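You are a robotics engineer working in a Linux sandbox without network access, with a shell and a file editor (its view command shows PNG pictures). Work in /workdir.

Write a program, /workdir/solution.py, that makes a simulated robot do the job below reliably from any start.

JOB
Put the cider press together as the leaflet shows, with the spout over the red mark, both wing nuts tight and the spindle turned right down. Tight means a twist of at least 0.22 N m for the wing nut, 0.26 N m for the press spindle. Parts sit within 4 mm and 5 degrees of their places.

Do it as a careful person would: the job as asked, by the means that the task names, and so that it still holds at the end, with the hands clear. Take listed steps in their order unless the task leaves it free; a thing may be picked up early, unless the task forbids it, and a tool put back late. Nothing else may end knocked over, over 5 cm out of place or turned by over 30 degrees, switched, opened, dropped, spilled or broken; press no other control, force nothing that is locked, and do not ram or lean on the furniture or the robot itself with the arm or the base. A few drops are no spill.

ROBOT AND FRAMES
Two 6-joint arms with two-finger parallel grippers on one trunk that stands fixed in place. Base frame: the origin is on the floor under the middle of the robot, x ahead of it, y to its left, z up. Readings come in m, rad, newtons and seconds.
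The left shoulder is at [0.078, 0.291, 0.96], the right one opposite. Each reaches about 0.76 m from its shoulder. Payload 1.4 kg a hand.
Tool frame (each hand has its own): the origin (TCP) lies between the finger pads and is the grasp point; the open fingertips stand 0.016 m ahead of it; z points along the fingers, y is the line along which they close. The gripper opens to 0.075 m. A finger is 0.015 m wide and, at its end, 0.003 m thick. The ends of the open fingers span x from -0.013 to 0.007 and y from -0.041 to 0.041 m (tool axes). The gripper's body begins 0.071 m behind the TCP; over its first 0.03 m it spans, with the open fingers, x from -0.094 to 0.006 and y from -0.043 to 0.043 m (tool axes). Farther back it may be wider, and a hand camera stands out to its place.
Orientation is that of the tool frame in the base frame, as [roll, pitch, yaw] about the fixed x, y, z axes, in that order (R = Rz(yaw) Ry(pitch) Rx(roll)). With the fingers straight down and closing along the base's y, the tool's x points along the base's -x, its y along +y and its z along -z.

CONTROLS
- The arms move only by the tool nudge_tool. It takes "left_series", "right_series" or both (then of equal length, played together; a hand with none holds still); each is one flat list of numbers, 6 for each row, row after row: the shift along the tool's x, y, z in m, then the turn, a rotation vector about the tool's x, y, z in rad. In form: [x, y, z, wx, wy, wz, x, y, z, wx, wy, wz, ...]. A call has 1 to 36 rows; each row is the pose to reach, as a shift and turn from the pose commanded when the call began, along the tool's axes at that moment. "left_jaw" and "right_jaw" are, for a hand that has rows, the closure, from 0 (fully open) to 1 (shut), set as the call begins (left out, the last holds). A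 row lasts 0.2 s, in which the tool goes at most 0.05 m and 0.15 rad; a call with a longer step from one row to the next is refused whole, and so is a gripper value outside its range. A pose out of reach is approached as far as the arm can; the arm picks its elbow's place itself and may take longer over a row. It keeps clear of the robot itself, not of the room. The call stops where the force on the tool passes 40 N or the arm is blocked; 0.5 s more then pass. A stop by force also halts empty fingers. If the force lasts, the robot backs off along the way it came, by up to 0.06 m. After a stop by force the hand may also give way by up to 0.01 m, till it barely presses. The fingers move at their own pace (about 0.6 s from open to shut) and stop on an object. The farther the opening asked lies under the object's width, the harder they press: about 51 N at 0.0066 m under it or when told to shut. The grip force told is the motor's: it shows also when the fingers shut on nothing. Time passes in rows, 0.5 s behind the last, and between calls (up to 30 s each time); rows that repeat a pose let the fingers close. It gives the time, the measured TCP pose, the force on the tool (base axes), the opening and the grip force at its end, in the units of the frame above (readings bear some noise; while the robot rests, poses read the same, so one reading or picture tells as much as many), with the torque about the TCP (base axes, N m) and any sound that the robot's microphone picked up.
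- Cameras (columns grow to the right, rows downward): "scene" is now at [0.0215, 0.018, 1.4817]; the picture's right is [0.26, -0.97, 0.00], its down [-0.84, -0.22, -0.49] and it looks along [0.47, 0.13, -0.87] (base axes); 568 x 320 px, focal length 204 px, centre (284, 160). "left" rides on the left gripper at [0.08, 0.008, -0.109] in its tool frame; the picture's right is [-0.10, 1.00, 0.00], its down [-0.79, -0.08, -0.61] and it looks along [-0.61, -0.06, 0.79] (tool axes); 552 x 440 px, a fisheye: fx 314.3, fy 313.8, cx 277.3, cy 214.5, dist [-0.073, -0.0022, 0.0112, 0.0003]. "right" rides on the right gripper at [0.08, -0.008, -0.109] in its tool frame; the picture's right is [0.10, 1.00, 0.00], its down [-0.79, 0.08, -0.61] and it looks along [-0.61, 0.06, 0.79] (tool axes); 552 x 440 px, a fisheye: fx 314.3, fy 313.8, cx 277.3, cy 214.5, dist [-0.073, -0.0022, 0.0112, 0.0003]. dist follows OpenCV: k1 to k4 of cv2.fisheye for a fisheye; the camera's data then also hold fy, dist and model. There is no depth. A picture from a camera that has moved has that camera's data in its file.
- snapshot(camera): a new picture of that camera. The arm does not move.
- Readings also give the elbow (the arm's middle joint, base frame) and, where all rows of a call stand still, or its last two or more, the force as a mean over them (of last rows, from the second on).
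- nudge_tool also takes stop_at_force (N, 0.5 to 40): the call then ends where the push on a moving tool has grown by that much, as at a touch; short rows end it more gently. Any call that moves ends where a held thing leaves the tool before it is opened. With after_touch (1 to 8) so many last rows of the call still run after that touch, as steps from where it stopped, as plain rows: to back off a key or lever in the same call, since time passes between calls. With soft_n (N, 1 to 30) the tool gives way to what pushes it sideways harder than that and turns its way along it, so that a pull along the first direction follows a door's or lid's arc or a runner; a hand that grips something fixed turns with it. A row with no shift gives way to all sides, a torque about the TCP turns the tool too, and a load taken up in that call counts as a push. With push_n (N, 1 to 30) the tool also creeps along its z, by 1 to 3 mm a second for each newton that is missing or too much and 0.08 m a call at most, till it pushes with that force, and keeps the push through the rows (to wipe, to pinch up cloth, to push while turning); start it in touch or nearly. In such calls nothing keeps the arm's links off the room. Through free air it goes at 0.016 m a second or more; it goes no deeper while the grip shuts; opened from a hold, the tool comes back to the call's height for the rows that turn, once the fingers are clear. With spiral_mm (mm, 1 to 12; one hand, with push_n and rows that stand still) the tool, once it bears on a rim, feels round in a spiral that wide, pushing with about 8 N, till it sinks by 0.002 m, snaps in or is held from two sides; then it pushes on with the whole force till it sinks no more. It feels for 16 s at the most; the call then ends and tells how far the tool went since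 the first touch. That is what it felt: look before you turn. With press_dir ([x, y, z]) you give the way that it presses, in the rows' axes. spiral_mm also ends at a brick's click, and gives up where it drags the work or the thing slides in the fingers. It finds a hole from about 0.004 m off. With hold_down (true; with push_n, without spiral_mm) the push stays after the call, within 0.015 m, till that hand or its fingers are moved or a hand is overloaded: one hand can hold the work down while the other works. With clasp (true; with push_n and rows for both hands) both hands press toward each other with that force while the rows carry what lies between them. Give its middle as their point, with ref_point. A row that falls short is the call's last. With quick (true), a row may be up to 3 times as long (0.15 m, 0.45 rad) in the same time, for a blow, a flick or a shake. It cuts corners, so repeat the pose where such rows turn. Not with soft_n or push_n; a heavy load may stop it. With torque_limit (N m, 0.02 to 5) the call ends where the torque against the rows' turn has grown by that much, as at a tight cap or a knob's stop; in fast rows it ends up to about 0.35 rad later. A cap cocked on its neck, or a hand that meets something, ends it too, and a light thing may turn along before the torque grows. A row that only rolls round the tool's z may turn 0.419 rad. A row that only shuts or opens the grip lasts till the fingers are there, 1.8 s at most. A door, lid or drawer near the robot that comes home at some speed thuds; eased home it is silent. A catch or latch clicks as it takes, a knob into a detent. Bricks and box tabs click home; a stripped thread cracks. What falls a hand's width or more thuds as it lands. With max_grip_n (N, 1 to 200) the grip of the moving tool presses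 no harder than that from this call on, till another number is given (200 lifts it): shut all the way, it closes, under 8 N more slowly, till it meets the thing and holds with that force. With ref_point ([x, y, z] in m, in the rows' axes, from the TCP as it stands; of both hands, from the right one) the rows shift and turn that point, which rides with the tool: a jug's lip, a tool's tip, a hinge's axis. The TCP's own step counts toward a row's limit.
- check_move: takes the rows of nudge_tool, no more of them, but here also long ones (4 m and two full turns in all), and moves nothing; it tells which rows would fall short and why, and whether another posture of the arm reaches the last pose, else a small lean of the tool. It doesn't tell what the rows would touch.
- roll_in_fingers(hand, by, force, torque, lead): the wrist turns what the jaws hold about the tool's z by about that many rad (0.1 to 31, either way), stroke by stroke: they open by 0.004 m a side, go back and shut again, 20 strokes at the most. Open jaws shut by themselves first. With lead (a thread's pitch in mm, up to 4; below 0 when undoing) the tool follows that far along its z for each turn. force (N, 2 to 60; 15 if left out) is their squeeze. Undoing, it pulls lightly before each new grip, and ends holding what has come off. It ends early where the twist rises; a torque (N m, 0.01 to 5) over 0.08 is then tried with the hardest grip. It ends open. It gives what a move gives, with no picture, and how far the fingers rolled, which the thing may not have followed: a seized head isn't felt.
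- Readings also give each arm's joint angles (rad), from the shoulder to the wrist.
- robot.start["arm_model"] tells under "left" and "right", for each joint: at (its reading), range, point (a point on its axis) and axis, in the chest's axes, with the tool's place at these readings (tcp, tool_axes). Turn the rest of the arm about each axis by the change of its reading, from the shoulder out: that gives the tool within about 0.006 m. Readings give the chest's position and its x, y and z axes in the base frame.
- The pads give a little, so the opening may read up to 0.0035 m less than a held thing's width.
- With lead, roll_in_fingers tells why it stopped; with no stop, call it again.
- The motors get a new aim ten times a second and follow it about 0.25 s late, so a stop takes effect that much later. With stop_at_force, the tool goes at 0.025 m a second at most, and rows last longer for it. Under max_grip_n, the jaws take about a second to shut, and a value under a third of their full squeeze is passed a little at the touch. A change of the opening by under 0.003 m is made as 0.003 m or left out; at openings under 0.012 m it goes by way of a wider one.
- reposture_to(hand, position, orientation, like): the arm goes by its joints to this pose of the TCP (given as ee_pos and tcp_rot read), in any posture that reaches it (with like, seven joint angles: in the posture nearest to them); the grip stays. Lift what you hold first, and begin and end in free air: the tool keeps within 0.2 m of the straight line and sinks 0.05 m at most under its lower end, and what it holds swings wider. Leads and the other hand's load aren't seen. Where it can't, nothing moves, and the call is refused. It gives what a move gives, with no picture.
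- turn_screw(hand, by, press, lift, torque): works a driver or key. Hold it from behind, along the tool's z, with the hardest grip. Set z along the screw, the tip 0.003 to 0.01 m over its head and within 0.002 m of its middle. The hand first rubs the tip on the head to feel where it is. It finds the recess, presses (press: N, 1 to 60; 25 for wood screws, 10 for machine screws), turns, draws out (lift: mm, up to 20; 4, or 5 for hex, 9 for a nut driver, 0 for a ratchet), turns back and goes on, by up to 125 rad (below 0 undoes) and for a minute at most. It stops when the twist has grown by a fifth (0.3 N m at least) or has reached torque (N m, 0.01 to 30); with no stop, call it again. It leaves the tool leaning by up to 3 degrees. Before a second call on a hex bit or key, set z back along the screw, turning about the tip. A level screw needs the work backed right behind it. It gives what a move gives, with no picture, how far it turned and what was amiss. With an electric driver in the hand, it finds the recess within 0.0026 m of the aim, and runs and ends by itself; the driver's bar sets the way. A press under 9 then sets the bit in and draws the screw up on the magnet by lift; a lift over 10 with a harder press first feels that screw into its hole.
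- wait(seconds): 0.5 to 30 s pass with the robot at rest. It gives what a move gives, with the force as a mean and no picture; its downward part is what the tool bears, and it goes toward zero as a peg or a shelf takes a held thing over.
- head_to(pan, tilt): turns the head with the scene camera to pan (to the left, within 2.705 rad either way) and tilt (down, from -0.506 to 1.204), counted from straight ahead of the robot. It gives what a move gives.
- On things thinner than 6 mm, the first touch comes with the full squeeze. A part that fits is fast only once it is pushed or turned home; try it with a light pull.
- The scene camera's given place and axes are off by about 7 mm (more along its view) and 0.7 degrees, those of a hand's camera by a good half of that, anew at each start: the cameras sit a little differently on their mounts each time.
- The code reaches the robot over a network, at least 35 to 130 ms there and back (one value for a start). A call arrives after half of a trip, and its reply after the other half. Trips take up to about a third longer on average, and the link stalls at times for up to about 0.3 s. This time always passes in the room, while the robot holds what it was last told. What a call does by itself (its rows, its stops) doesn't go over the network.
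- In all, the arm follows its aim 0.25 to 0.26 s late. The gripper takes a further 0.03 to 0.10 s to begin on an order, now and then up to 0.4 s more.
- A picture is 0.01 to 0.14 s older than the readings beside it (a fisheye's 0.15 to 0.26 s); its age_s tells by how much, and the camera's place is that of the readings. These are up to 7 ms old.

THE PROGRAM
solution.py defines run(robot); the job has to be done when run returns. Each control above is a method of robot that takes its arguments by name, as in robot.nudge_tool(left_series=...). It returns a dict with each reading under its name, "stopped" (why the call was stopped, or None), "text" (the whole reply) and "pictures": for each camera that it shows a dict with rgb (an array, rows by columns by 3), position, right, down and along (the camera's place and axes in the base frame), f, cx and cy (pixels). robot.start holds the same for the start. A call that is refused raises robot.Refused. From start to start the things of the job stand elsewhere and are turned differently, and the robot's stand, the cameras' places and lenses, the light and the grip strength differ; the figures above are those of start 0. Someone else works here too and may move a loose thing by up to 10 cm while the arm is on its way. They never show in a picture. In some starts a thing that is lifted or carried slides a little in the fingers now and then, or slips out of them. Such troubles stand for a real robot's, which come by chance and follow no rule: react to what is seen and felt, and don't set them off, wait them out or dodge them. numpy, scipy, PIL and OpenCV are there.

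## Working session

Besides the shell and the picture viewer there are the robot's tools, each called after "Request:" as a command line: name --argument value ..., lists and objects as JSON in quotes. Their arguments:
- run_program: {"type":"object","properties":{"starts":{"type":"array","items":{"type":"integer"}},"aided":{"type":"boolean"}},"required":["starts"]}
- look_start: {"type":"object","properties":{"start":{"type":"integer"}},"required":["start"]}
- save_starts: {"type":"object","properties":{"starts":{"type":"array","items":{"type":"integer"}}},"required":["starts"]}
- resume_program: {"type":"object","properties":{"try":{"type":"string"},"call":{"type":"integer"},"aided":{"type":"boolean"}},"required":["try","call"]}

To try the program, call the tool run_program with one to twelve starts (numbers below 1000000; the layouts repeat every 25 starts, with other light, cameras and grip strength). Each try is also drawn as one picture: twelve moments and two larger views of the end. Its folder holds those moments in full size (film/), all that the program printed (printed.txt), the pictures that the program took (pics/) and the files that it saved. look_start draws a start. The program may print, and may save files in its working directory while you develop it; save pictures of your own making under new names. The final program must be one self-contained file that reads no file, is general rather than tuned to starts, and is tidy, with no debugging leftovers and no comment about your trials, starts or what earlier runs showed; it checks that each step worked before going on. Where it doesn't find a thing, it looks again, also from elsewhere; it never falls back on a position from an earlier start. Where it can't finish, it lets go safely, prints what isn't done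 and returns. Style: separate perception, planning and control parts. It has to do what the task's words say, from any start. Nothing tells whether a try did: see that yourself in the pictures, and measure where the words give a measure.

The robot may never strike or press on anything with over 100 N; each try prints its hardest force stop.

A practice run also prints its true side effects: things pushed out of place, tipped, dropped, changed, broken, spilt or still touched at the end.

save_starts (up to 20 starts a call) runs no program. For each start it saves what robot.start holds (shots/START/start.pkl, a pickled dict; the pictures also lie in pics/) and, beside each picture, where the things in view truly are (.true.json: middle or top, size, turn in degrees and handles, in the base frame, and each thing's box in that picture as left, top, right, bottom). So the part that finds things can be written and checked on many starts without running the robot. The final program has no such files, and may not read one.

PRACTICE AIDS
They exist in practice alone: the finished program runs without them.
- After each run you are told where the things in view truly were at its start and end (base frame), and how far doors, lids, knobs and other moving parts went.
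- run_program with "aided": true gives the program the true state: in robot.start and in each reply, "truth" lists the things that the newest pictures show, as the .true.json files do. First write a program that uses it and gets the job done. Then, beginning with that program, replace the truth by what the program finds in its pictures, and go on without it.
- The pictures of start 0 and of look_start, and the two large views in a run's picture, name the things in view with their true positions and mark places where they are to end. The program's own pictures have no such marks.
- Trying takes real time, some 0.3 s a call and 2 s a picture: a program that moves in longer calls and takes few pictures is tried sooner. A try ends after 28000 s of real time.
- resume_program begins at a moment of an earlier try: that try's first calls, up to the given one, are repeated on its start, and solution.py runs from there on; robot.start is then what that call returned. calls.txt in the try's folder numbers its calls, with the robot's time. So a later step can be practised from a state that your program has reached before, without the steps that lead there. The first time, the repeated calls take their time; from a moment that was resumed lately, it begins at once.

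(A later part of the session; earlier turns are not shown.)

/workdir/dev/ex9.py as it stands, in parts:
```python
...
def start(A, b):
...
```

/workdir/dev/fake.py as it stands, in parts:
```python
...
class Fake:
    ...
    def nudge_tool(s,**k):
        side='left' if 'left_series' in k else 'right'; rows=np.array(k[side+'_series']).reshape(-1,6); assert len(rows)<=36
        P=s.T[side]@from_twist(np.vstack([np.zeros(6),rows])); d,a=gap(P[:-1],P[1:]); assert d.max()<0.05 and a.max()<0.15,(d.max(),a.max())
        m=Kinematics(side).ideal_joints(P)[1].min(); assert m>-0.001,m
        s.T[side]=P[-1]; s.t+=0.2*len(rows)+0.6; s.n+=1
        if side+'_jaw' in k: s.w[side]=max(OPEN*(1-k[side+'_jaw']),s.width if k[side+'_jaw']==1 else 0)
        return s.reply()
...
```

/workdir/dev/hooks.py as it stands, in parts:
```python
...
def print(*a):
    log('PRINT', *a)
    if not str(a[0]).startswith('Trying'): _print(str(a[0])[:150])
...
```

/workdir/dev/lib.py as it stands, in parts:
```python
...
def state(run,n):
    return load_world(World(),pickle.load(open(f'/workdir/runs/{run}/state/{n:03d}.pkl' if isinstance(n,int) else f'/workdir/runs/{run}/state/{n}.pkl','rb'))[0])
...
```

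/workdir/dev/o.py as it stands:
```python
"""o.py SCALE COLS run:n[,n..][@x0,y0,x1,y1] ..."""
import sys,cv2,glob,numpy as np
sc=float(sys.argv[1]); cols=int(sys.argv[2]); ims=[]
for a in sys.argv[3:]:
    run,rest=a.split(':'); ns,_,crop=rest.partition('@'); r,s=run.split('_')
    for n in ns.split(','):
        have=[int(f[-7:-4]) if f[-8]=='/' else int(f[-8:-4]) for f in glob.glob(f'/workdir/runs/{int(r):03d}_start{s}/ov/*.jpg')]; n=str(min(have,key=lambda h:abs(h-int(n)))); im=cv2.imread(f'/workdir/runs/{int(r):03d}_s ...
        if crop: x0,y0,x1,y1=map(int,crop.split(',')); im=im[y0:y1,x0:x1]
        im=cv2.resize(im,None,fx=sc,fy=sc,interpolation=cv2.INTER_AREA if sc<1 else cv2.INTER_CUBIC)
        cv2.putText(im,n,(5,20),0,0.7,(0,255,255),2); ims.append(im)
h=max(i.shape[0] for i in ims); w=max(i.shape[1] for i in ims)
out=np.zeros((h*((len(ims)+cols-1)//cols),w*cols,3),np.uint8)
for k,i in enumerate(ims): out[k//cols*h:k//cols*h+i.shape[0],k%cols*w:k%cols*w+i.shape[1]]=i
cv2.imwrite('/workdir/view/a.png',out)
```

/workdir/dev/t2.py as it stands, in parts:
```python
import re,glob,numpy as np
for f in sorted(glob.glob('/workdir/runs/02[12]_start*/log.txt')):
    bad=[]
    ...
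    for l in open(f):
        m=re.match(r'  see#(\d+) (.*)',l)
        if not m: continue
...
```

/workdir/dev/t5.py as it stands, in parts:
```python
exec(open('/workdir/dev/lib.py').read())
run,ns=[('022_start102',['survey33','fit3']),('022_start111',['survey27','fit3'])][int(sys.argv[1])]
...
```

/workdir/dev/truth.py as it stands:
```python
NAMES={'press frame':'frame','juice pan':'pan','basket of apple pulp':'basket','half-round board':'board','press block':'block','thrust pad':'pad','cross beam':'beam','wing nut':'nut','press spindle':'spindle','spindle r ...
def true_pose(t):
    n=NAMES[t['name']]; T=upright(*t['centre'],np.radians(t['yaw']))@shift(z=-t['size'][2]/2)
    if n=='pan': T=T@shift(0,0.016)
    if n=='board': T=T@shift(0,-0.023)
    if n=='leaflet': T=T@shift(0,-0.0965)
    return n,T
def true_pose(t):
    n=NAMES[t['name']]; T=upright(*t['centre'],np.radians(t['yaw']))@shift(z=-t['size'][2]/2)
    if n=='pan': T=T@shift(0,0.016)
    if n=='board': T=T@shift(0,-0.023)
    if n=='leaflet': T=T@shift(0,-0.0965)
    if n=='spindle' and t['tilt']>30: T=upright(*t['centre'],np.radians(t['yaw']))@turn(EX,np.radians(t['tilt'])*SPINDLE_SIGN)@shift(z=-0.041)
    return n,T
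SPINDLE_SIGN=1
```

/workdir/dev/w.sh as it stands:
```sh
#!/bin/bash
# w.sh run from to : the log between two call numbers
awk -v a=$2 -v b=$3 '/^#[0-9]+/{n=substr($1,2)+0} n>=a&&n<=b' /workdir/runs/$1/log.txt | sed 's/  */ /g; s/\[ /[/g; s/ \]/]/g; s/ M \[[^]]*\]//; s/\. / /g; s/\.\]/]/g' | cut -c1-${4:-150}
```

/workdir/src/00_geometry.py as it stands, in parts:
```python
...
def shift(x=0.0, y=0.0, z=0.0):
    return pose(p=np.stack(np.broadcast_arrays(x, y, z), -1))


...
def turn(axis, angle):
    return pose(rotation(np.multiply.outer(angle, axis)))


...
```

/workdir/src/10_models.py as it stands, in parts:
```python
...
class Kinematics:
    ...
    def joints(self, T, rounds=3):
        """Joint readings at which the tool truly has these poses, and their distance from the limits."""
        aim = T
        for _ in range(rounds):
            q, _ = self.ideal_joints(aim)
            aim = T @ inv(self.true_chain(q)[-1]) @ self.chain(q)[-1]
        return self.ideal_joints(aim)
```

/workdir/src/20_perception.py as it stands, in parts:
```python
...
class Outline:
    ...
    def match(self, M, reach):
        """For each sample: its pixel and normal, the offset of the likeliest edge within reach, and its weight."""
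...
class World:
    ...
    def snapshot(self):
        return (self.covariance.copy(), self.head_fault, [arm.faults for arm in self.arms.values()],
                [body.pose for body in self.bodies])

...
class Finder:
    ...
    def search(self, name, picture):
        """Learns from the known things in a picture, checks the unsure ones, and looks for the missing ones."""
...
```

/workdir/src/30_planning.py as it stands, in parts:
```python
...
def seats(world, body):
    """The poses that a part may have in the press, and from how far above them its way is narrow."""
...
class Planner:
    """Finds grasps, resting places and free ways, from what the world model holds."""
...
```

Request:
resume_program --try "022_start115" --call 301 --aided true

```text
start 115: the program ran to its end; ended at 646 s after 7 calls; force stops 0; side effects: none; picture: runs/023_start115/film.png
truly, at the start (base frame, m): press frame middle [0.465, 0.188, 0.844], turned -92.0 degrees; juice pan middle [0.36, 0.472, 0.752], turned 77.0 degrees; basket of apple pulp middle [0.557, 0.433, 0.785], turned -7.0 degrees; half-round board middle [0.324, -0.085, 0.756], turned 128.0 degrees; half-round board middle [0.449, -0.076, 0.756], turned -142.0 degrees; press block middle [0.554, -0.205, 0.751], turned -93.0 degrees; thrust pad middle [0.557, -0.095, 0.751], turned -169.0 degrees; cross beam middle [0.485, 0.017, 0.749], turned 0.0 degrees; wing nut middle [0.401, -0.228, 0.75], turned -25.0 degrees; wing nut middle [0.47, -0.211, 0.75], turned -114.0 degrees; press spindle middle [0.651, 0.274, 0.751], turned 56.0 degrees; spindle rest middle [0.608, 0.115, 0.757], turned -90.0 degrees
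truly, at the end (base frame, m): press frame middle [0.465, 0.188, 0.844], turned -92.0 degrees; juice pan middle [0.448, 0.189, 0.778], turned -92.0 degrees; basket of apple pulp middle [0.466, 0.189, 0.815], turned -48.0 degrees; half-round board middle [0.441, 0.189, 0.858], turned 88.0 degrees; half-round board middle [0.489, 0.188, 0.858], turned -92.0 degrees; press block middle [0.466, 0.189, 0.885], turned 87.0 degrees; thrust pad middle [0.467, 0.189, 0.901], turned -171.0 degrees; cross beam middle [0.465, 0.189, 0.931], turned -92.0 degrees; wing nut middle [0.401, -0.228, 0.75], turned -25.0 degrees; wing nut middle [0.461, 0.087, 0.957], turned -74.0 degrees; press spindle middle [0.652, 0.276, 0.751], turned 56.0 degrees; spindle rest middle [0.608, 0.115, 0.757], turned -90.0 degrees; leaflet middle [0.797, -0.046, 0.873], turned -88.0 degrees
start [0.4538 0.0921 0.9788] [-6. -8. -4.] 39.1  [([0.461, 0.086, 0.959], 4, -77.0)]
relax [0.4548 0.0932 0.9813] [-5. -6. -3.] 39.1  [([0.462, 0.087, 0.961], 4, -77.0)]
open [0.4551 0.0929 0.9814] [0. 0. 0.] 56.1  [([0.461, 0.087, 0.957], 0, -74.0)]
wait [0.4551 0.0929 0.9814] [-0. -0.  0.] 56.1  [([0.461, 0.087, 0.957], 0, -74.0)]
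```

```bash
cd /workdir && cat > dev/ex12.py <<'EOF'
import numpy as np
from scipy.spatial.transform import Rotation
MODE = 'drop'
def run(robot):
    R = Rotation.from_euler('xyz', robot.start['right_tcp_rot']).as_matrix(); at = np.zeros(3); rng = np.random.default_rng(1)
    f = open('log.txt', 'w', buffering=1)
    def nut():
        t = [u for u in robot.snapshot(camera='right')['truth'] if u['name'] == 'wing nut' and u['centre'][2] > 0.8]
        return (np.round((np.array(t[0]['centre']) - [0.461, 0.086, 0.957]) * 1e3).astype(int).tolist(), t[0]['tilt'], t[0]['yaw']) if t else None
    def go(p, n=3, **k):
        nonlocal at
        d = R.T @ (np.array(p) * 1e-3 - at); at = np.array(p) * 1e-3
        return robot.nudge_tool(right_series=np.ravel([np.r_[d * min(1, (i + 1) / max(n - 1, 1)), 0, 0, 0] for i in range(n)]).tolist(), **k)
    z0 = robot.start['right_ee_pos']
    go([0, 0, 0], 1, right_jaw=0.25); print('direct', nut(), file=f)
    for i in range(24):
        r0 = go([0, 0, 0]); go([0, 0, 0], 1, right_jaw=1.0)
        o = rng.uniform(-1.5, 1.5, 2)
        go([*o, 8]); r = go([*o, 4 if MODE == 'drop' else -4]); a = nut()
        r2 = go(at * 1e3, 1, right_jaw=0.25); b = nut()
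        print(i, o.round(1), ((np.array(r0['right_ee_pos']) - z0) * 1e3).round(1), ((np.array(r['right_ee_pos']) - z0) * 1e3).round(1), ((np.array(r2['right_ee_pos']) - z0) * 1e3).round(1), a, b, r2.get('sound') or '', file=f)
        if b is None or abs(b[0][2]) > 3: break
        go([0, 0, 8])
EOF
cp dev/ex12.py solution.py
```

```text
(no output)
```

Request:
resume_program --try "022_start115" --call 301 --aided true

```text
start 115: the program ran to its end; ended at 713 s after 73 calls; force stops 0; side effects: none; picture: runs/024_start115/film.png
truly, at the start (base frame, m): press frame middle [0.465, 0.188, 0.844], turned -92.0 degrees; juice pan middle [0.36, 0.472, 0.752], turned 77.0 degrees; basket of apple pulp middle [0.557, 0.433, 0.785], turned -7.0 degrees; half-round board middle [0.324, -0.085, 0.756], turned 128.0 degrees; half-round board middle [0.449, -0.076, 0.756], turned -142.0 degrees; press block middle [0.554, -0.205, 0.751], turned -93.0 degrees; thrust pad middle [0.557, -0.095, 0.751], turned -169.0 degrees; cross beam middle [0.485, 0.017, 0.749], turned 0.0 degrees; wing nut middle [0.401, -0.228, 0.75], turned -25.0 degrees; wing nut middle [0.47, -0.211, 0.75], turned -114.0 degrees; press spindle middle [0.651, 0.274, 0.751], turned 56.0 degrees; spindle rest middle [0.608, 0.115, 0.757], turned -90.0 degrees
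truly, at the end (base frame, m): press frame middle [0.465, 0.188, 0.844], turned -92.0 degrees; juice pan middle [0.448, 0.189, 0.778], turned -92.0 degrees; basket of apple pulp middle [0.465, 0.189, 0.815], turned -48.0 degrees; half-round board middle [0.441, 0.189, 0.858], turned 88.0 degrees; half-round board middle [0.488, 0.189, 0.858], turned -92.0 degrees; press block middle [0.466, 0.189, 0.885], turned 87.0 degrees; thrust pad middle [0.467, 0.19, 0.901], turned -171.0 degrees; cross beam middle [0.464, 0.189, 0.931], turned -92.0 degrees; wing nut middle [0.603, -0.026, 0.749], turned 51.0 degrees; press spindle middle [0.652, 0.276, 0.751], turned 56.0 degrees; spindle rest middle [0.608, 0.115, 0.757], turned -90.0 degrees; leaflet middle [0.797, -0.046, 0.873], turned -88.0 degrees
```

```bash
cd /workdir && cat runs/024_start115/log.txt | sed 's/  */ /g'
```

```text
direct ([0, 1, 0], 0, -77.0)
0 [0. 1.4] [ 0.4 -0.4 0.4] [-0.4 0. 1.4] [-0.2 -0.4 0.7] ([0, 0, 1], 1, -77.0) ([0, 0, 0], 0, -77.0) 
1 [-1.1 1.3] [-0.9 -1.7 -3.1] [-2.3 1.1 2.6] [-2.4 0.9 -0.2] ([-1, 2, 7], 0, -77.0) ([0, 1, 0], 0, -75.0) 
2 [-0.6 -0.2] [-1.2 -0.7 -3.1] [-1.8 -0.4 0. ] [-1.5 -0.4 0.4] ([0, 1, 4], 0, -74.0) ([0, 1, 0], 0, -74.0) 
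3 [ 1. -0.3] [-0.4 -0.5 -2.2] [-0.7 -0.7 1.7] [-0.3 -0.7 2.2] ([0, 0, 4], 0, -74.0) ([0, 1, 0], 0, -74.0) 
4 [ 0.1 -1.4] [-0.1 0. -2.3] [-1. -1.1 0.6] [-1.1 -0.9 0.8] ([0, 0, 4], 0, -74.0) ([0, 1, 0], 0, -74.0) 
5 [0.8 0.1] [-1. -0.1 -2.7] [-0.8 -0.1 2.1] [-0.2 0.1 2.5] ([1, 1, 6], 0, -74.0) ([0, 1, 0], 0, -74.0) 
6 [-0.5 0.9] [-1. 0. -3.8] [-2. 1. -0.1] [-1. 1.5 2.2] ([-1, 2, 4], 0, -74.0) ([0, 1, 0], 0, -74.0) 
7 [-0.6 -0.1] [-1. 0.4 -3.2] [-1.5 -0.8 2. ] [-1.2 -0.9 2.4] ([0, 0, 5], 0, -74.0) ([0, 1, 0], 0, -74.0) 
8 [-1.1 -0.3] [-0.9 -0.5 -3.2] [-1.8 -1.2 2.5] [-1.6 -1.1 2.4] ([0, 0, 6], 0, -74.0) None 
```

```bash
cd /workdir && sed -i "s/MODE = 'drop'/MODE = 'press'/; s/range(24)/range(40)/; s/r0 = go(\[0, 0, 0\])/r0 = go([0, 0, 1])/; s/go(\[0, 0, 0\], 1, right_jaw=1.0)/go([0, 0, 1], 1, right_jaw=1.0)/; s/else -4\])/else -3])/" dev/ex12.py && cp dev/ex12.py solution.py
```

```text
(no output)
```

Request:
resume_program --try "022_start115" --call 301 --aided true

```text
start 115: the program ran to its end; ended at 977 s after 322 calls; force stops 0; side effects: none; picture: runs/025_start115/film.png
truly, at the start (base frame, m): press frame middle [0.465, 0.188, 0.844], turned -92.0 degrees; juice pan middle [0.36, 0.472, 0.752], turned 77.0 degrees; basket of apple pulp middle [0.557, 0.433, 0.785], turned -7.0 degrees; half-round board middle [0.324, -0.085, 0.756], turned 128.0 degrees; half-round board middle [0.449, -0.076, 0.756], turned -142.0 degrees; press block middle [0.554, -0.205, 0.751], turned -93.0 degrees; thrust pad middle [0.557, -0.095, 0.751], turned -169.0 degrees; cross beam middle [0.485, 0.017, 0.749], turned 0.0 degrees; wing nut middle [0.401, -0.228, 0.75], turned -25.0 degrees; wing nut middle [0.47, -0.211, 0.75],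 turned -114.0 degrees; press spindle middle [0.651, 0.274, 0.751], turned 56.0 degrees; spindle rest middle [0.608, 0.115, 0.757], turned -90.0 degrees
truly, at the end (base frame, m): press frame middle [0.464, 0.187, 0.844], turned -92.0 degrees; juice pan middle [0.448, 0.189, 0.778], turned -91.0 degrees; basket of apple pulp middle [0.464, 0.191, 0.815], turned -48.0 degrees; half-round board middle [0.44, 0.193, 0.858], turned 87.0 degrees; half-round board middle [0.486, 0.192, 0.858], turned -92.0 degrees; press block middle [0.464, 0.196, 0.885], turned 87.0 degrees; thrust pad middle [0.465, 0.197, 0.901], turned -170.0 degrees; cross beam middle [0.465, 0.186, 0.931], turned -92.0 degrees; wing nut middle [0.463, 0.088, 0.958], turned -76.0 degrees; press spindle middle [0.652, 0.276, 0.751], turned 56.0 degrees; spindle rest middle [0.608, 0.115, 0.757], turned -90.0 degrees; leaflet middle [0.797, -0.046, 0.873], turned -88.0 degrees
```

```bash
cd /workdir && cat runs/025_start115/log.txt | sed 's/  */ /g'
```

```text
direct ([0, 1, 0], 0, -77.0)
0 [0. 1.4] [0.4 1. 1.6] [ 0.2 0. -0.5] [ 0.2 -0.6 -1.1] ([0, 0, 0], 0, -77.0) ([0, 0, 0], 0, -77.0) 
1 [-1.1 1.3] [-0.3 -1.6 -0.9] [-1.6 -0.1 -1.4] [-1.6 -0.6 -1.9] ([0, 0, 0], 0, -78.0) ([0, 0, 0], 0, -78.0) 
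2 [-0.6 -0.2] [ 0.2 -1. -0.6] [ 0.6 -1.7 -1. ] [ 0.1 -1.2 -0.1] ([0, 0, 0], 0, -78.0) ([0, 0, 0], 0, -78.0) 
3 [ 1. -0.3] [ 0.1 -0.8 0.3] [ 0.3 -1. 0.3] [ 0.5 -1.2 1.3] ([0, 1, 1], 3, -78.0) ([0, 0, 0], 0, -78.0) 
4 [ 0.1 -1.4] [ 0.3 0.1 -0.7] [ 0.1 -1.8 -1.3] [-0.2 -1.8 -0.5] ([0, 0, 1], 4, -76.0) ([0, 0, 0], 0, -76.0) 
5 [0.8 0.1] [ 0.1 -1.1 -1.3] [ 1. -0.9 -0.8] [ 0.5 -1.2 -0.3] ([0, 0, 1], 3, -76.0) ([0, 0, 0], 0, -76.0) 
6 [-0.5 0.9] [ 0.3 -1. -1.1] [ 0.4 -0.7 -1. ] [ 0.1 -1.2 -1.6] ([0, 0, 0], 0, -76.0) ([0, 0, 0], 0, -76.0) 
7 [-0.6 -0.1] [ 0.1 -0.3 -0.6] [-0.5 -0.4 -0.9] [ 0. -0.9 -0.6] ([0, 0, 1], 1, -76.0) ([0, 0, 0], 0, -76.0) 
8 [-1.1 -0.3] [0.4 0.6 2.3] [ 0. -0.8 0.2] [ 0.3 -1.1 1.2] ([0, 0, 0], 0, -76.0) ([0, 0, 0], 0, -76.0) 
9 [-0.9 -0.7] [-0.2 -0.4 -0.8] [ 0. -0.8 0.2] [ 0.4 -1. 1.2] ([0, 0, 1], 1, -76.0) ([0, 0, 0], 0, -76.0) 
10 [ 0.8 -0.7] [0.4 0.1 0.2] [ 1.7 -1.7 -0.7] [ 1.7 -1.8 0. ] ([0, 0, 0], 0, -74.0) ([0, 0, 0], 0, -74.0) 
11 [-0. 1.4] [ 0. 0.6 -1. ] [ 1.3 -0.5 0.5] [ 1.3 -1. 0.1] ([0, 0, 0], 0, -75.0) ([0, 0, 0], 0, -75.0) 
12 [1.4 0.7] [ 0.3 0.5 -1.8] [ 0.7 -0.7 -2.3] [ 0.8 -0.9 -2.1] ([0, 0, 0], 0, -75.0) ([0, 0, 0], 0, -75.0) 
13 [ 0.1 -0.7] [ 0.9 -0.8 -1.9] [ 0.4 -1.8 -2.7] [ 0.4 -1.8 -2.6] ([0, 0, 0], 0, -75.0) ([0, 0, 0], 0, -75.0) 
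14 [-1. 1.4] [-0.1 0. 0.5] [-0.4 0. -1.2] [-0.1 -0.5 -0.7] ([0, 0, 0], 0, -76.0) ([0, 0, 0], 0, -76.0) 
15 [ 0. -1.2] [ 0.6 -0.9 -0.6] [-0.2 -1.8 -1.1] [-0.2 -1.8 -0.7] ([-1, 0, 1], 3, -76.0) ([0, 0, 0], 0, -76.0) 
16 [0.4 0.8] [ 0.5 -0.3 -1. ] [ 0.2 -0.9 -2. ] [ 0.5 -1.4 -1.6] ([0, 0, 0], 0, -76.0) ([0, 0, 0], 0, -76.0) 
17 [0.3 1.3] [ 0.7 -0.1 1.7] [ 2. -0.6 -0.1] [ 2.1 -1. -0.5] ([0, 0, 0], 0, -76.0) ([0, 0, 0], 0, -76.0) 
18 [-1.4 0.1] [ 1.2 -0.7 -0.4] [ 0.5 -0.5 0.3] [ 0.3 -1.2 -0.2] ([0, 0, 0], 0, -77.0) ([0, 0, 0], 0, -77.0) 
19 [-0.1 -1.3] [ 0.1 -0.4 -0.1] [ 0.3 -2. -0.1] [ 0. -2.3 -0.6] ([-1, 0, 2], 5, -77.0) ([0, 0, 0], 0, -76.0) 
20 [0.4 1.1] [ 0.3 0. -1.1] [ 2.5 -1.1 -1.3] [ 2.3 -1. -0.8] ([0, 0, 0], 0, -77.0) ([0, 0, 0], 0, -77.0) 
21 [ 0.3 -0.7] [ 0.8 -0.1 0.6] [ 1.7 -0.9 0.7] [ 1.3 -1.4 0.4] ([0, 0, 0], 0, -77.0) ([0, 0, 0], 0, -77.0) 
22 [1. 0.] [-0.1 0.5 -1.3] [ 1.2 -1.4 -2.5] [ 1.3 -1.6 -2.3] ([0, 0, 0], 0, -77.0) ([0, 0, 0], 0, -77.0) 
23 [0. 0.8] [ 0.5 0.3 -0.6] [ 0.9 -0.5 -1.2] [ 1.1 -1.2 -0.4] ([0, 0, 0], 0, -77.0) ([0, 0, 0], 0, -77.0) 
24 [-1.1 1. ] [ 0.8 0.3 -0.5] [ 1. -0.7 0.5] [ 1.2 -1.3 1.1] ([0, 0, 0], 0, -77.0) ([0, 0, 0], 0, -77.0) 
25 [0.5 0.9] [-0.2 -0.5 -1.3] [ 1.2 -0.9 -1.4] [ 1.5 -1.3 -1. ] ([0, 0, 0], 0, -77.0) ([0, 0, 0], 0, -77.0) 
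26 [-0.9 0.9] [ 1.2 -0.6 -0.6] [ 0. -0.7 1.1] [-0.2 -1. 0.6] ([0, -1, 0], 0, -79.0) ([0, -1, 0], 0, -79.0) 
27 [-0.9 -1.3] [1. 0.6 2.2] [ 0.3 -2.2 1.4] [ 0.4 -2.3 2.9] ([-1, -1, 2], 6, -78.0) ([-1, -1, 0], 0, -78.0) 
28 [1.1 1.1] [ 0.6 -0.8 -0.7] [ 2.6 0.7 -0.9] [ 2.8 0.5 -0.6] ([1, 2, 1], 0, -79.0) ([1, 2, 1], 2, -78.0) 
29 [ 1.1 -0.1] [ 0.9 -0.3 0. ] [ 1.6 -0.4 1.2] [ 1.4 -0.6 0.6] ([2, 1, 1], 1, -78.0) ([2, 2, 1], 2, -78.0) 
30 [-0.7 -1.5] [ 0.8 -0.2 -0.1] [-0.1 -2.1 -1.5] [ 0. -2.3 -1.5] ([0, -1, 0], 0, -77.0) ([0, -1, 0], 0, -76.0) 
31 [0.4 0.7] [ 0.4 0.2 -0.6] [ 2.3 -1.3 -0.2] [ 2.7 -0.9 0.6] ([0, -1, 0], 0, -77.0) ([0, -1, 0], 0, -77.0) 
32 [ 1. -0.7] [1.5 0. 1. ] [ 2.1 -1.8 -0.4] [ 2.5 -2.3 0. ] ([0, -1, 0], 0, -77.0) ([0, -1, 0], 0, -77.0) 
33 [-0.9 0.4] [ 1.3 -0.1 -0.2] [ 0.8 -0.8 0.4] [ 1.6 -0.3 1.9] ([0, -1, 0], 0, -77.0) ([0, -1, 0], 0, -77.0) 
34 [0.9 1.4] [1.7 0.1 0.7] [ 3. -0.6 0.6] [ 3.8 -1.7 1.3] ([0, -1, 1], 2, -78.0) ([0, -1, 0], 0, -77.0) 
35 [-1. -0.1] [0.7 0.5 0.1] [ 0.8 -1.1 0.6] [ 1. -1.4 1. ] ([0, -1, 0], 0, -78.0) ([0, -1, 0], 0, -78.0) 
36 [ 1.2 -0.2] [ 1.3 0. -0.7] [ 1.9 -1.9 -1.1] [ 2.1 -2.3 -0.7] ([0, -1, 0], 0, -77.0) ([0, -1, 0], 0, -77.0) 
37 [ 0.3 -1.4] [ 1.4 -0.4 0.3] [ 1.3 -1.3 -1.2] [ 1.7 -1.8 -0.7] ([0, -1, 0], 0, -77.0) ([0, -1, 0], 0, -76.0) 
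38 [0.5 1.3] [ 1.4 -0.3 0.2] [ 1.4 -0.5 0. ] [2.1 0. 1.8] ([0, -1, 0], 0, -76.0) ([0, -1, 0], 0, -76.0) 
39 [1. 1.2] [ 1.4 0.1 -0.3] [2.7 1. 0.8] [3.1 0.5 1.4] ([1, 1, 1], 1, -76.0) ([2, 2, 1], 2, -76.0) 
```

```bash
cd /workdir; w(){ dev/w.sh 022_start$1 $2 $3 ${4:-120} | sed 's/ F \[[^]]*\]//'; echo; }; w 105 316 322; w 105 447 451; w 105 657 665 | grep -v "^#";  w 105 730 842 | grep -v "^#\|search"
```

```text
#316 598s r n6 [-1.1 -1 -39.5] [0.5 0.1 0.1] w 55.9 
 see#317 fra0.56 lea0.81 pan0.52 bas0.46 bea0.61 res0.81 boa0.55 blo0.64 spi0.52 nut0.60(3.1mm,0.8) 1.0s
> let_go nut [-103.1 -0.1 208.3] yaw -81 tilt 0.6 TRUE [-102 1 207] yaw -81 tilt 0 
> transfer nut l w40 lean 15 final True 
#318 607s r n20 [60.2 -597.4 -99.2] [20.4 10.7 53.6] {'jaw': 0.0} w 74.8 
#319 610s l n14 [315 -276.9 -17.8] [14.9 -0.8 43.4] {'jaw': 0.25} w 55.9 
 see#320 fra0.62 lea0.85 pan0.59 bas0.53 bea0.76 res0.89 boa0.71 boa0.59 blo0.69 nut0.72 nut0.52 0.9s
#321 613s l n4 [-0.9 1.3 22.3] [-0.2 -0.4 0.1] w 55.9 
#322 614s l n5 [-0.1 1.9 19.8] [-0.1 -0.1 0.1] w 55.9 
 see#323 fra0.63 lea0.94 pan0.59 bas0.52 bea0.82 boa0.61 blo0.84 nut0.64 nut0.53 0.9s

#447 944s l n6 [-1.7 2.5 -41.3] [-0.2 0.3 0.5] w 55.9 
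 see#448 fra0.67(1.6mm,0.1) lea0.63 pan0.70(1.9mm,0.1) bas0.61(2.0mm,0.2) bea0.78(1.9mm,0.2) res0.88 boa0.70(2.6mm,0.3) 
> let_go nut [102.1 -0.6 207.6] yaw -5 tilt 0.5 TRUE [102 0 207] yaw 177 tilt 0 
> transfer nut l w18 lean 22 final True 
#449 951s l n16 [-23.1 -17.8 21.8] [-49 19.5 -76.1] {'jaw': 0.55} w 33.9 
 see#450 fra0.78(1.2mm,0.2) lea0.89 bea0.73(1.3mm,0.2) res0.89 spi0.45 nut0.53(1.1mm,1.9) 0.6s
#451 953s l n4 [1 -1.1 20.3] [-0.9 -0.2 -1.6] w 33.9 

 see#661 spi*0.65(1.7mm,1.5) 0.6s
 see#664 fra0.29(2.3mm,0.5) lea0.88 bea0.85(2.5mm,0.5) res0.44 spi*0.63(1.2mm,0.3) nut0.73(3.5mm,0.2) nut0.68(1.9mm,0.2)
PRINT Trying again: the frame isn't where it should be.
 see#666 spi*0.61(0.1mm,0.0) 0.3s

 see#734 fra0.82 lea0.73 bas0.74 bea0.79 boa0.69 blo0.79 spi*0.65(6.6mm,5.9) pad0.62 nut0.53 nut0.28 0.3s
> line_up [2.5 -5.4 209.3] yaw 45 tilt 5.3 
 see#736 fra0.75 lea0.82 bas0.68 bea0.62 boa0.69 blo0.73 spi*0.56(4.1mm,1.3) pad0.57 nut0.46 nut0.18 0.3s
> enters False [1 -4.4 211.7] yaw 43 tilt 3.8 
 see#738 fra0.86 lea0.80 bas0.73 bea0.80 boa0.76 blo0.77 spi*0.58(0.8mm,0.4) pad0.57 nut0.55 nut0.20 1.0s
 see#740 fra0.83 lea0.74 bas0.76 bea0.80 boa0.75 blo0.77 spi*0.69(1.5mm,0.3) pad0.58 nut0.55 nut0.15 0.7s
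!! line_up: the left hand met something
PRINT Trying again: the left hand met something.
 see#743 fra0.66 pan0.61 bas0.59 boa0.54 boa0.56 blo0.78 spi*0.39(2.1mm,0.5) 0.3s
 see#749 fra0.68 pan0.57 bas0.60 boa0.70 boa0.62 blo0.71 spi0.26 0.5s
!! let_go: the spindle isn't where it should be
PRINT Trying again: the spindle isn't where it should be.
 see#751 fra0.71 0.0s
 see#753 fra0.60 pan0.63 bas0.52 res0.54 spi0.52(1.0mm,1.1) 0.2s
== saved survey753 call 753
> survey done at 1601s real 3421 cpu 360 
> transfer spindle l w14 lean 17 final True 
 see#755 fra0.41 pan0.34 bas0.53 spi0.46(1.8mm,1.0) 1.1s
 see#760 fra0.50 pan0.44 bas0.55 spi0.36 1.1s
 see#765 fra0.55 pan0.40 bas0.52 spi*0.29(0.9mm,0.2) 0.4s
PRINT Trying again: the spindle isn't where it should be.
 see#767 fra0.92 pan0.69 bas0.64 spi*0.41(1.1mm,3.1) 0.3s
 see#773 fra0.83(1.6mm,0.3) pan0.57(1.5mm,0.3) bas0.63(1.6mm,0.3) spi0.40(3.2mm,3.4) 1.2s
> let_go spindle [56.6 237.9 6.2] yaw 57 tilt 83.4 TRUE [56 238 7] yaw 57 tilt 84 
 see#775 fra0.88 pan0.58 bas0.59 0.1s
 see#777 fra0.72 pan0.58 bas0.55 bea0.75 res0.35 spi0.46(1.9mm,1.5) nut0.56 0.3s
== saved survey777 call 777
> survey done at 1648s real 3492 cpu 372 
> transfer spindle l w14 lean 11 final True 
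 see#779 fra0.85 pan0.64 bas0.68 spi0.41(1.3mm,0.3) 1.0s
 see#782 fra0.81 pan0.77 bas0.71 spi0.42 1.1s
 see#788 fra0.84 pan0.72 bas0.66 spi*0.39(3.1mm,2.9) 0.4s
 see#790 fra0.74 lea0.73 bea0.68 blo0.81 spi*0.46(0.6mm,0.2) pad0.58 nut0.59 nut0.19 0.9s
 see#794 fra0.65 lea0.65 bea0.77 blo0.73 spi*0.50(2.9mm,2.1) pad0.61 nut0.56 nut0.15 0.3s
 see#797 fra0.70 lea0.73 bea0.80 blo0.87 spi*0.50(0.8mm,0.6) pad0.52 nut0.54 nut0.11 0.2s
> line_up [-1.1 -0.5 203.4] yaw -15 tilt 0.9 
 see#799 fra0.69 lea0.72 bea0.68 blo0.79 spi*0.36(0.6mm,0.1) pad0.60 nut0.55 nut0.15 0.2s
> enters True [-1.7 -0.9 198.8] yaw -15 tilt 0.4 
> twist 21 of 20 limit 0.17 firm False 
 see#805 fra0.70 lea0.89 bea0.87(1.0mm,0.1) blo0.71(1.1mm,0.0) spi0.52(7.1mm,9.7) pad0.62(1.0mm,0.0) nut0.55(1.1mm,0.1) 
> let_go spindle [-2.6 -4.9 201] yaw -35 tilt 9.6 TRUE [2 1 199] yaw -19 tilt 0 
> transfer spindle l w26 lean 24 final True 
 see#807 fra0.61 lea0.87 pan0.62 bas0.58 bea0.64 res0.42 boa0.55 boa0.62 blo0.73 spi0.06 pad0.41 nut0.63 nut0.18 0.8s
PRINT Trying again: the spindle isn't where it should be.
 see#809 fra0.56 lea0.66 pan0.55 bas0.48 bea0.89 res0.49 boa0.47 boa0.67 blo0.61 nut0.72 0.2s
 see#811 fra0.73 pan0.60 bas0.44 boa0.46 blo0.60 0.1s
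 see#813 fra0.66 lea0.75 pan0.44 bas0.30 bea0.81 res0.42 boa0.20 boa0.24 blo0.48 spi0.42 pad0.58 nut0.18 0.3s
== saved survey813 call 813
> survey done at 1710s real 3608 cpu 390 
> transfer spindle l w14 lean 11 final True 
 see#815 fra0.74 spi0.48(1.1mm,0.7) 0.5s
 see#818 fra0.58 spi0.45 0.4s
 see#821 fra0.69 spi*0.34(1.2mm,0.7) 0.3s
 see#823 fra0.68 lea0.65 bea0.11 blo0.60 spi*0.50(3.9mm,18.3) pad0.24 nut0.50 nut0.16 0.7s
!! line_up: a pose is out of the left arm's reach
PRINT Trying again: a pose is out of the left arm's reach.
 see#825 fra0.61 pan0.32 spi*0.53(9.4mm,3.9) 0.5s
 see#831 fra0.65 pan0.55 bas0.60 spi0.43(12.1mm,10.1) 1.0s
> let_go spindle [-71.3 261.4 0.6] yaw 36 tilt 83.4 TRUE [-30 202 7] yaw -148 tilt 84 
> transfer spindle l w14 lean 9 final True 
 see#833 spi0.30 1.2s
PRINT Trying again: the spindle isn't where it should be.
 see#835 0.0s
 see#837 fra0.69 pan0.68 bas0.39(1.0mm,0.2) res0.40 spi0.47(1.8mm,4.4) 0.2s
== saved survey837 call 837
> survey done at 1765s real 3680 cpu 404 
> transfer spindle l w14 lean 8 final True (2s)
 see#839 spi0.66 0.5s
 see#842 spi0.57 0.8s
```

```bash
cd /workdir && python3 dev/o.py 0.42 4 22_105:664,728,734,740,749,765,790,799,805,813,821,823; dev/w.sh 022_start105 700 736 | sed 's/ F \[[^]]*\]//' | grep -v "^#" | cut -c1-130
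```

```text
 see#701 fra0.69 lea0.59 pan0.63(1.9mm,0.6) bas0.58(1.7mm,0.1) bea0.76 res0.52 boa0.71 boa0.72(1.5mm,0.1) blo0.77(1.5mm,0.7) nut0.
> search #701 left fLPBBRBBBSPNN [42 38 103] 
 see#703 fra0.68 lea0.76 pan0.51 bas0.55 bea0.72 res0.71 boa0.65 boa0.72 blo0.72 spi0.50 pad0.67 nut0.64 0.2s
> search #703 left FLPBBRBBBSPNN [17 39 103] 
== saved survey703 call 703
> survey done at 1520s real 3253 cpu 343 
> transfer spindle l w14 lean 16 final True 
 see#705 spi0.50(1.5mm,0.8) 0.8s
 see#708 spi0.49 1.2s
 see#712 spi*0.65(11.9mm,0.9) 0.3s
 see#714 fra0.85 lea0.72 bas0.69 bea0.72 res0.81 boa0.66 blo0.79 spi*0.56(2.1mm,0.6) pad0.59 nut0.51 nut0.15 0.6s
 see#718 fra0.85 lea0.71 bas0.67 bea0.76 boa0.70 blo0.79 spi*0.49(1.6mm,0.6) pad0.61 nut0.50 nut0.26 0.4s
 see#722 fra0.80 lea0.74 bas0.68 bea0.79 boa0.65 blo0.80 spi*0.45(1.5mm,0.4) pad0.59 nut0.53 nut0.29 0.3s
 see#726 fra0.81 lea0.73 bas0.71 bea0.76 boa0.71 blo0.80 spi*0.46(1.5mm,0.5) pad0.61 nut0.56 nut0.29 0.2s
 see#730 fra0.85 lea0.72 bas0.72 bea0.76 boa0.74 blo0.80 spi*0.48(1.8mm,0.7) pad0.64 nut0.52 nut0.27 0.3s
 see#734 fra0.82 lea0.73 bas0.74 bea0.79 boa0.69 blo0.79 spi*0.65(6.6mm,5.9) pad0.62 nut0.53 nut0.28 0.3s
> line_up [2.5 -5.4 209.3] yaw 45 tilt 5.3 
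 see#736 fra0.75 lea0.82 bas0.68 bea0.62 boa0.69 blo0.73 spi*0.56(4.1mm,1.3) pad0.57 nut0.46 nut0.18 0.3s
> enters False [1 -4.4 211.7] yaw 43 tilt 3.8 
```

View /workdir/view/a.png

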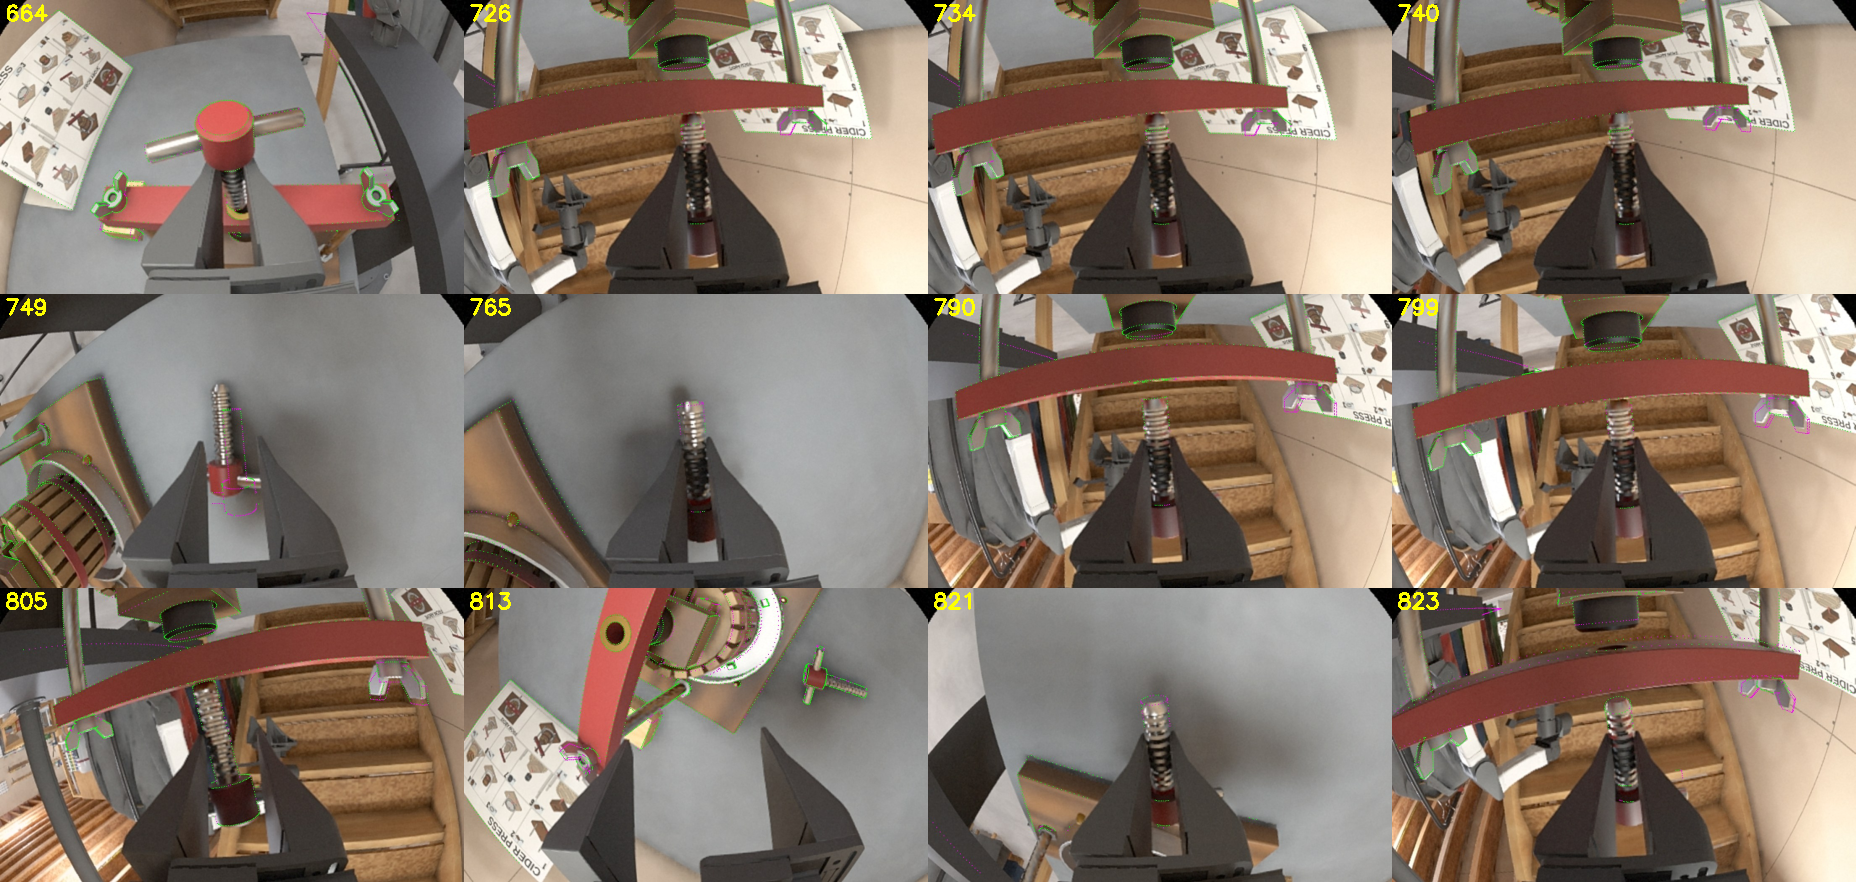

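```bash
cd /workdir && cat > dev/t7.py <<'EOF'
exec(open('/workdir/dev/lib.py').read())
import re
for f in sorted(glob.glob('/workdir/runs/02[12]_start*/log.txt')):
    run=f.split('/')[3]; L=open(f).read().split('\n'); cur=None; n=0; out=[]
    for l in L:
        m=re.match(r'  see#(\d+)',l)
        if m: n=int(m[1]); sup=re.search(r'spi\*?(\d\.\d\d)',l)
        if l.startswith('> transfer'): cur=l.split()[2]; g=''.join(l.split()[3:5])
        if cur=='spindle' and l.startswith('> enters'):
            W=state(run,n); b=W['spindle']; G=inv(b.pose); cam=(G@W.mounts[b.hand])[:3,3]
            out.append(f"| #{n} {g} z{G[2,3]*1e3:.0f} camz{cam[2]*1e3:.0f} s{sup[1] if sup else ''} {l.split()[2][0]}")
        if cur=='spindle' and l.startswith('> let_go') and out and 'TRUE' not in out[-1]: out[-1]+=' '+re.sub(r'\s+',' ',l[17:]).replace('tilt ','t').replace('yaw ','y')
    print(run[2],run[-3:],' '.join(out))
EOF
python3 dev/t7.py
```

```text
1 100 | #633 lw26 z74 camz153 s0.53 T [ 0.3 0.5 195.1] y-93 t0.4 TRUE [ 0 0 195] y88 t0 
1 101 | #616 lw14 z53 camz175 s0.56 T [ -0.6 -0.3 196.2] y-138 t0.5 TRUE [ 0 0 195] y43 t0 
1 104 | #491 lw26 z72 camz128 s0.45 T [ 0.5 -0.2 194.9] y9 t0.3 TRUE [ 0 -1 194] y-170 t0 
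1 106 | #728 lw26 z74 camz147 s0.54 T [ -1.3 -0.8 194.4] y-158 t0.0 TRUE [ -1 -1 194] y23 t0 
1 107 | #676 rw14 z31 camz3 s0.49 F | #690 rw14 z31 camz0 s0.49 T [ -1. 1.4 196.5] y-169 t0.4 TRUE [ -1 -1 195] y-173 t0 
1 108 | #612 lw26 z75 camz140 s0.56 T [ 1.2 0.9 194.8] y-163 t0.3 TRUE [ 1 0 194] y-161 t0 
1 112 
1 114 | #563 lw26 z76 camz143 s0.46 F | #573 lw26 z76 camz143 s0.47 T [ -1.7 -0.3 194.5] y83 t0.4 TRUE [ -1 0 194] y-96 t0 
1 116 | #719 lw26 z76 camz152 s0.61 T [ 1. -0.5 194.8] y-149 t0.3 TRUE [ 1 -1 195] y-147 t0 
1 120 | #524 lw26 z77 camz147 s0.53 F | #534 lw26 z78 camz147 s0.55 F | #544 lw26 z78 camz147 s0.55 F | #554 lw26 z78 camz147 s0.46 T [ -0.3 0.1 195.1] y-165 t0.4 TRUE [ 0 0 194] y-163 t0 
2 102 
2 103 | #616 lw14 z52 camz165 s0.53 T [ 0.1 -0.1 196.7] y49 t0.1 TRUE [ 0 -1 195] y35 t0 
2 105 | #736 lw14 z17 camz-21 s0.56 F [ 56.6 237.9 6.2] y57 t83.4 TRUE [ 56 238 7] y57 t84  | #799 lw14 z34 camz1 s0.36 T [ -2.6 -4.9 201. ] y-35 t9.6 TRUE [ 2 1 199] y-19 t0  | #853 lw14 z50 camz153 s0.71 T [ -0.9 -0. 196.4] y-16 t0.3 TRUE [ -1 1 195] y162 t0 
2 109 | #590 rw14 z37 camz-49 s0.74 T [ -0.3 -0.1 196. ] y157 t0.0 TRUE [ -1 -1 195] y157 t0 
2 111 
2 113 | #666 rw14 z51 camz171 s0.55 T [ -0.8 0.3 196.2] y-161 t0.1 TRUE [ 0 1 195] y-159 t0 
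2 115 
2 117 | #691 rw14 z36 camz-61 s0.57 T [ -0.7 -0.1 196.9] y-152 t0.1 TRUE [ 0 0 195] y-154 t0 
2 118 
2 119 | #684 lw14 z46 camz180 s0.70 T [ -0.4 0.3 196.7] y150 t0.3 TRUE [ -1 -1 195] y-30 t0 
2 123 | #774 rw14 z37 camz-31 s0.63 F | #783 rw14 z37 camz-29 s0.62 F | #798 rw14 z37 camz-29 s0.63 F | #807 rw14 z37 camz-29 s0.63 F [327.6 -27.2 6.4] y-77 t85.0 TRUE [328 -28 7] y-77 t84  | #837 lw14 z52 camz169 s0.62 T [ -0.3 -0.7 196. ] y-141 t0.5 TRUE [ 0 -1 195] y-139 t0 
```

```bash
cd /workdir && w(){ dev/w.sh 022_start$1 $2 $3 ${4:-110} | sed 's/ F \[[^]]*\]//' | grep -v "see#\|^#.*n[1-6] "; echo; }; w 103 624 640; w 113 470 486; w 123 176 262 | grep -v "^#\|search"; w 123 735 742;  w 123 766 812 | grep -v "^#"
```

```text
#627 1387s l n11 [-1.4 2.6 -0] [29 -0.4 49.9] {'torque_limit': 0.17} w 25.0 
> twist 58 of 58 limit 0.17 firm False 
> stroke l w26 lean 45 run 140 
#630 1395s l n23 [1.9 -2.6 4.7] [-81.8 -6.6 -103.7] {'jaw': 0.44} w 41.9 
> see_screw [0.3 -0.1 195.5] yaw -21 tilt 0.1 TRUE [0 -1 194] yaw -23 tilt 0 
#632 1398s l n9 [14 0.1 16.7] [8.6 -0.1 8.6] w 41.9 
!! twist: a pose is out of the left arm's reach
!! screw_down: a pose is out of the left arm's reach
PRINT Trying again: a pose is out of the left arm's reach.
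> stroke l w26 lean 30 run 130 
> see_screw [0.4 -0 195.5] yaw -21 tilt 0.1 TRUE [0 -1 194] yaw -23 tilt 0 

#473 1013s r n29 [-433.3 141.3 19.8] [2.3 -1.8 6.5] w 38.8 
!! line_up: a pose is out of the right arm's reach
PRINT Trying again: a pose is out of the right arm's reach.
#482 1031s r n28 [369.7 -271.1 -18.9] [-0.4 11.3 -4.3] w 38.8 

== saved survey177 call 177
> survey done at 418s real 1102 cpu 187 
> transfer block r w44 lean 45 final True 
PRINT Trying again: a pose is out of the right arm's reach.
> let_go block [263.7 34.9 0.3] yaw 34 tilt 0.0 TRUE [262 37 0] yaw -146 tilt 0 
> transfer block r w44 lean 45 final True 
PRINT Trying again: a pose is out of the right arm's reach.
> let_go block [286.3 49.9 0.5] yaw 64 tilt 0.1 TRUE [285 52 0] yaw -116 tilt 0 
> transfer block r w44 lean 45 final True 
PRINT Trying again: a pose is out of the right arm's reach.
> let_go block [271.7 24.4 0.7] yaw 88 tilt 0.1 TRUE [270 26 0] yaw -91 tilt 0 
> transfer block r w44 lean 45 final True 
PRINT Trying again: a pose is out of the right arm's reach.
> let_go block [-81.2 -157.6 0.2] yaw 95 tilt 0.1 TRUE [-84 -156 0] yaw -86 tilt 0 
> transfer block l w44 lean 15 final True 

#735 1562s r n22 [40 28.9 -26.5] [14.5 -0.3 17.8] w 9.2 
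> haul spindle [272 141 5.3] yaw -54 tilt 82.7 TRUE [270 148 7] yaw -57 tilt 84 
> transfer spindle r w14 lean 9 final True 
#740 1573s r n18 [-31.5 -31.3 0.8] [-21.2 34.1 -91.5] {'jaw': 0.6} w 30.2 
PRINT Trying again: the spindle calls for another grasp.
> transfer spindle NONE 
> haul spindle r w14 lean 12 c1.4 drag [-84.5 -21.5 0] -1.0 (6s)
#742 1586s r n29 [-7.4 -2.2 11.4] [8.4 11.5 -178.6] {'jaw': 0.66} w 26.2 

> line_up [0.6 -0.8 200.5] yaw -90 tilt 0.4 
> enters False [-0.1 -0.2 200.3] yaw -90 tilt 0.7 
> line_up [-0.5 -0.6 204.3] yaw -105 tilt 0.5 
> enters False [-1.3 -0.5 199.4] yaw -105 tilt 0.7 
> line_up [0.2 -0.5 202.6] yaw -105 tilt 0.2 
> enters False [0.1 0.3 200.6] yaw -105 tilt 0.7 
> line_up [0.1 0.3 203.3] yaw -105 tilt 0.3 
> enters False [-1.2 1.5 200.6] yaw -105 tilt 0.8 
```

```bash
cd /workdir && w(){ dev/w.sh 022_start$1 $2 $3 ${4:-120} | sed 's/ F \[[^]]*\]//'; echo; }; w 123 184 188;  w 113 472 481 | grep -v "see#"; cat > dev/t8.py <<'EOF'
exec(open('/workdir/dev/lib.py').read())
W=state('022_start123',186) if os.path.exists('/workdir/runs/022_start123/state/186.pkl') else state('022_start123',185)
b=W['block']; a=W.arms['right']; P=Planner(W)
for T in seats(W,b)[0]:
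    for h in (0,0.003,0.015):
        for c in (0,CREEP):
            q,m=a.joints(shift(z=h)@T@turn(EZ,-c)@inv(b.pose)); print(h,round(c/DEG),q.round(2),round(m,3),end=' | ')
        print()
EOF
python3 dev/t8.py
```

```text
#184 431s r n2 [1.1 0.1 0.2] [0 0.2 -0.1] w 60.0 
#185 433s r n1 [0 0 0] [0 0 0] {'jaw': 1.0} w 43.3 
#186 435s r n6 [-21 -1 -21.3] [0.1 -0.1 -0.1] w 43.3 
 see#187 lea0.32 res0.81 blo*0.91(0.7mm,0.3) spi0.42 nut0.65 nut0.64 0.6s
PRINT Trying again: a pose is out of the right arm's reach.
#188 439s r n12 [42.3 191.7 -52] [-5.8 -0.8 -6.8] w 43.3 
 see#189 fra0.66 lea0.42 pan0.66 bas0.49 bea0.82 res0.68 boa0.87 blo*0.84(0.8mm,0.1) pad0.57 nut0.56 0.6s

#473 1013s r n29 [-433.3 141.3 19.8] [2.3 -1.8 6.5] w 38.8 
#475 1016s r n5 [7.8 -1.3 9.9] [0.3 -0.2 0.4] w 38.8 
#476 1017s r n2 [0.2 0.9 -0.2] [0 -0.1 0.1] w 38.8 
#478 1020s r n2 [-0.2 0.5 -1.3] [0.1 0.1 0.1] w 38.8 
#479 1020s r n2 [1.2 0.2 -0] [0 0.2 0] w 38.8 
#480 1022s r n2 [0 -0.1 -0.4] [-0 0.1 0] w 38.8 
!! line_up: a pose is out of the right arm's reach
PRINT Trying again: a pose is out of the right arm's reach.
Traceback (most recent call last):
  File "/workdir/dev/t8.py", line 2, in <module>
    W=state('022_start123',186) if os.path.exists('/workdir/runs/022_start123/state/186.pkl') else state('022_start123',185)
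                                                                                                   ~~~~~^^^^^^^^^^^^^^^^^^^^
  File "<string>", line 43, in state
FileNotFoundError: [Errno 2] No such file or directory: '/workdir/runs/022_start123/state/185.pkl'
```

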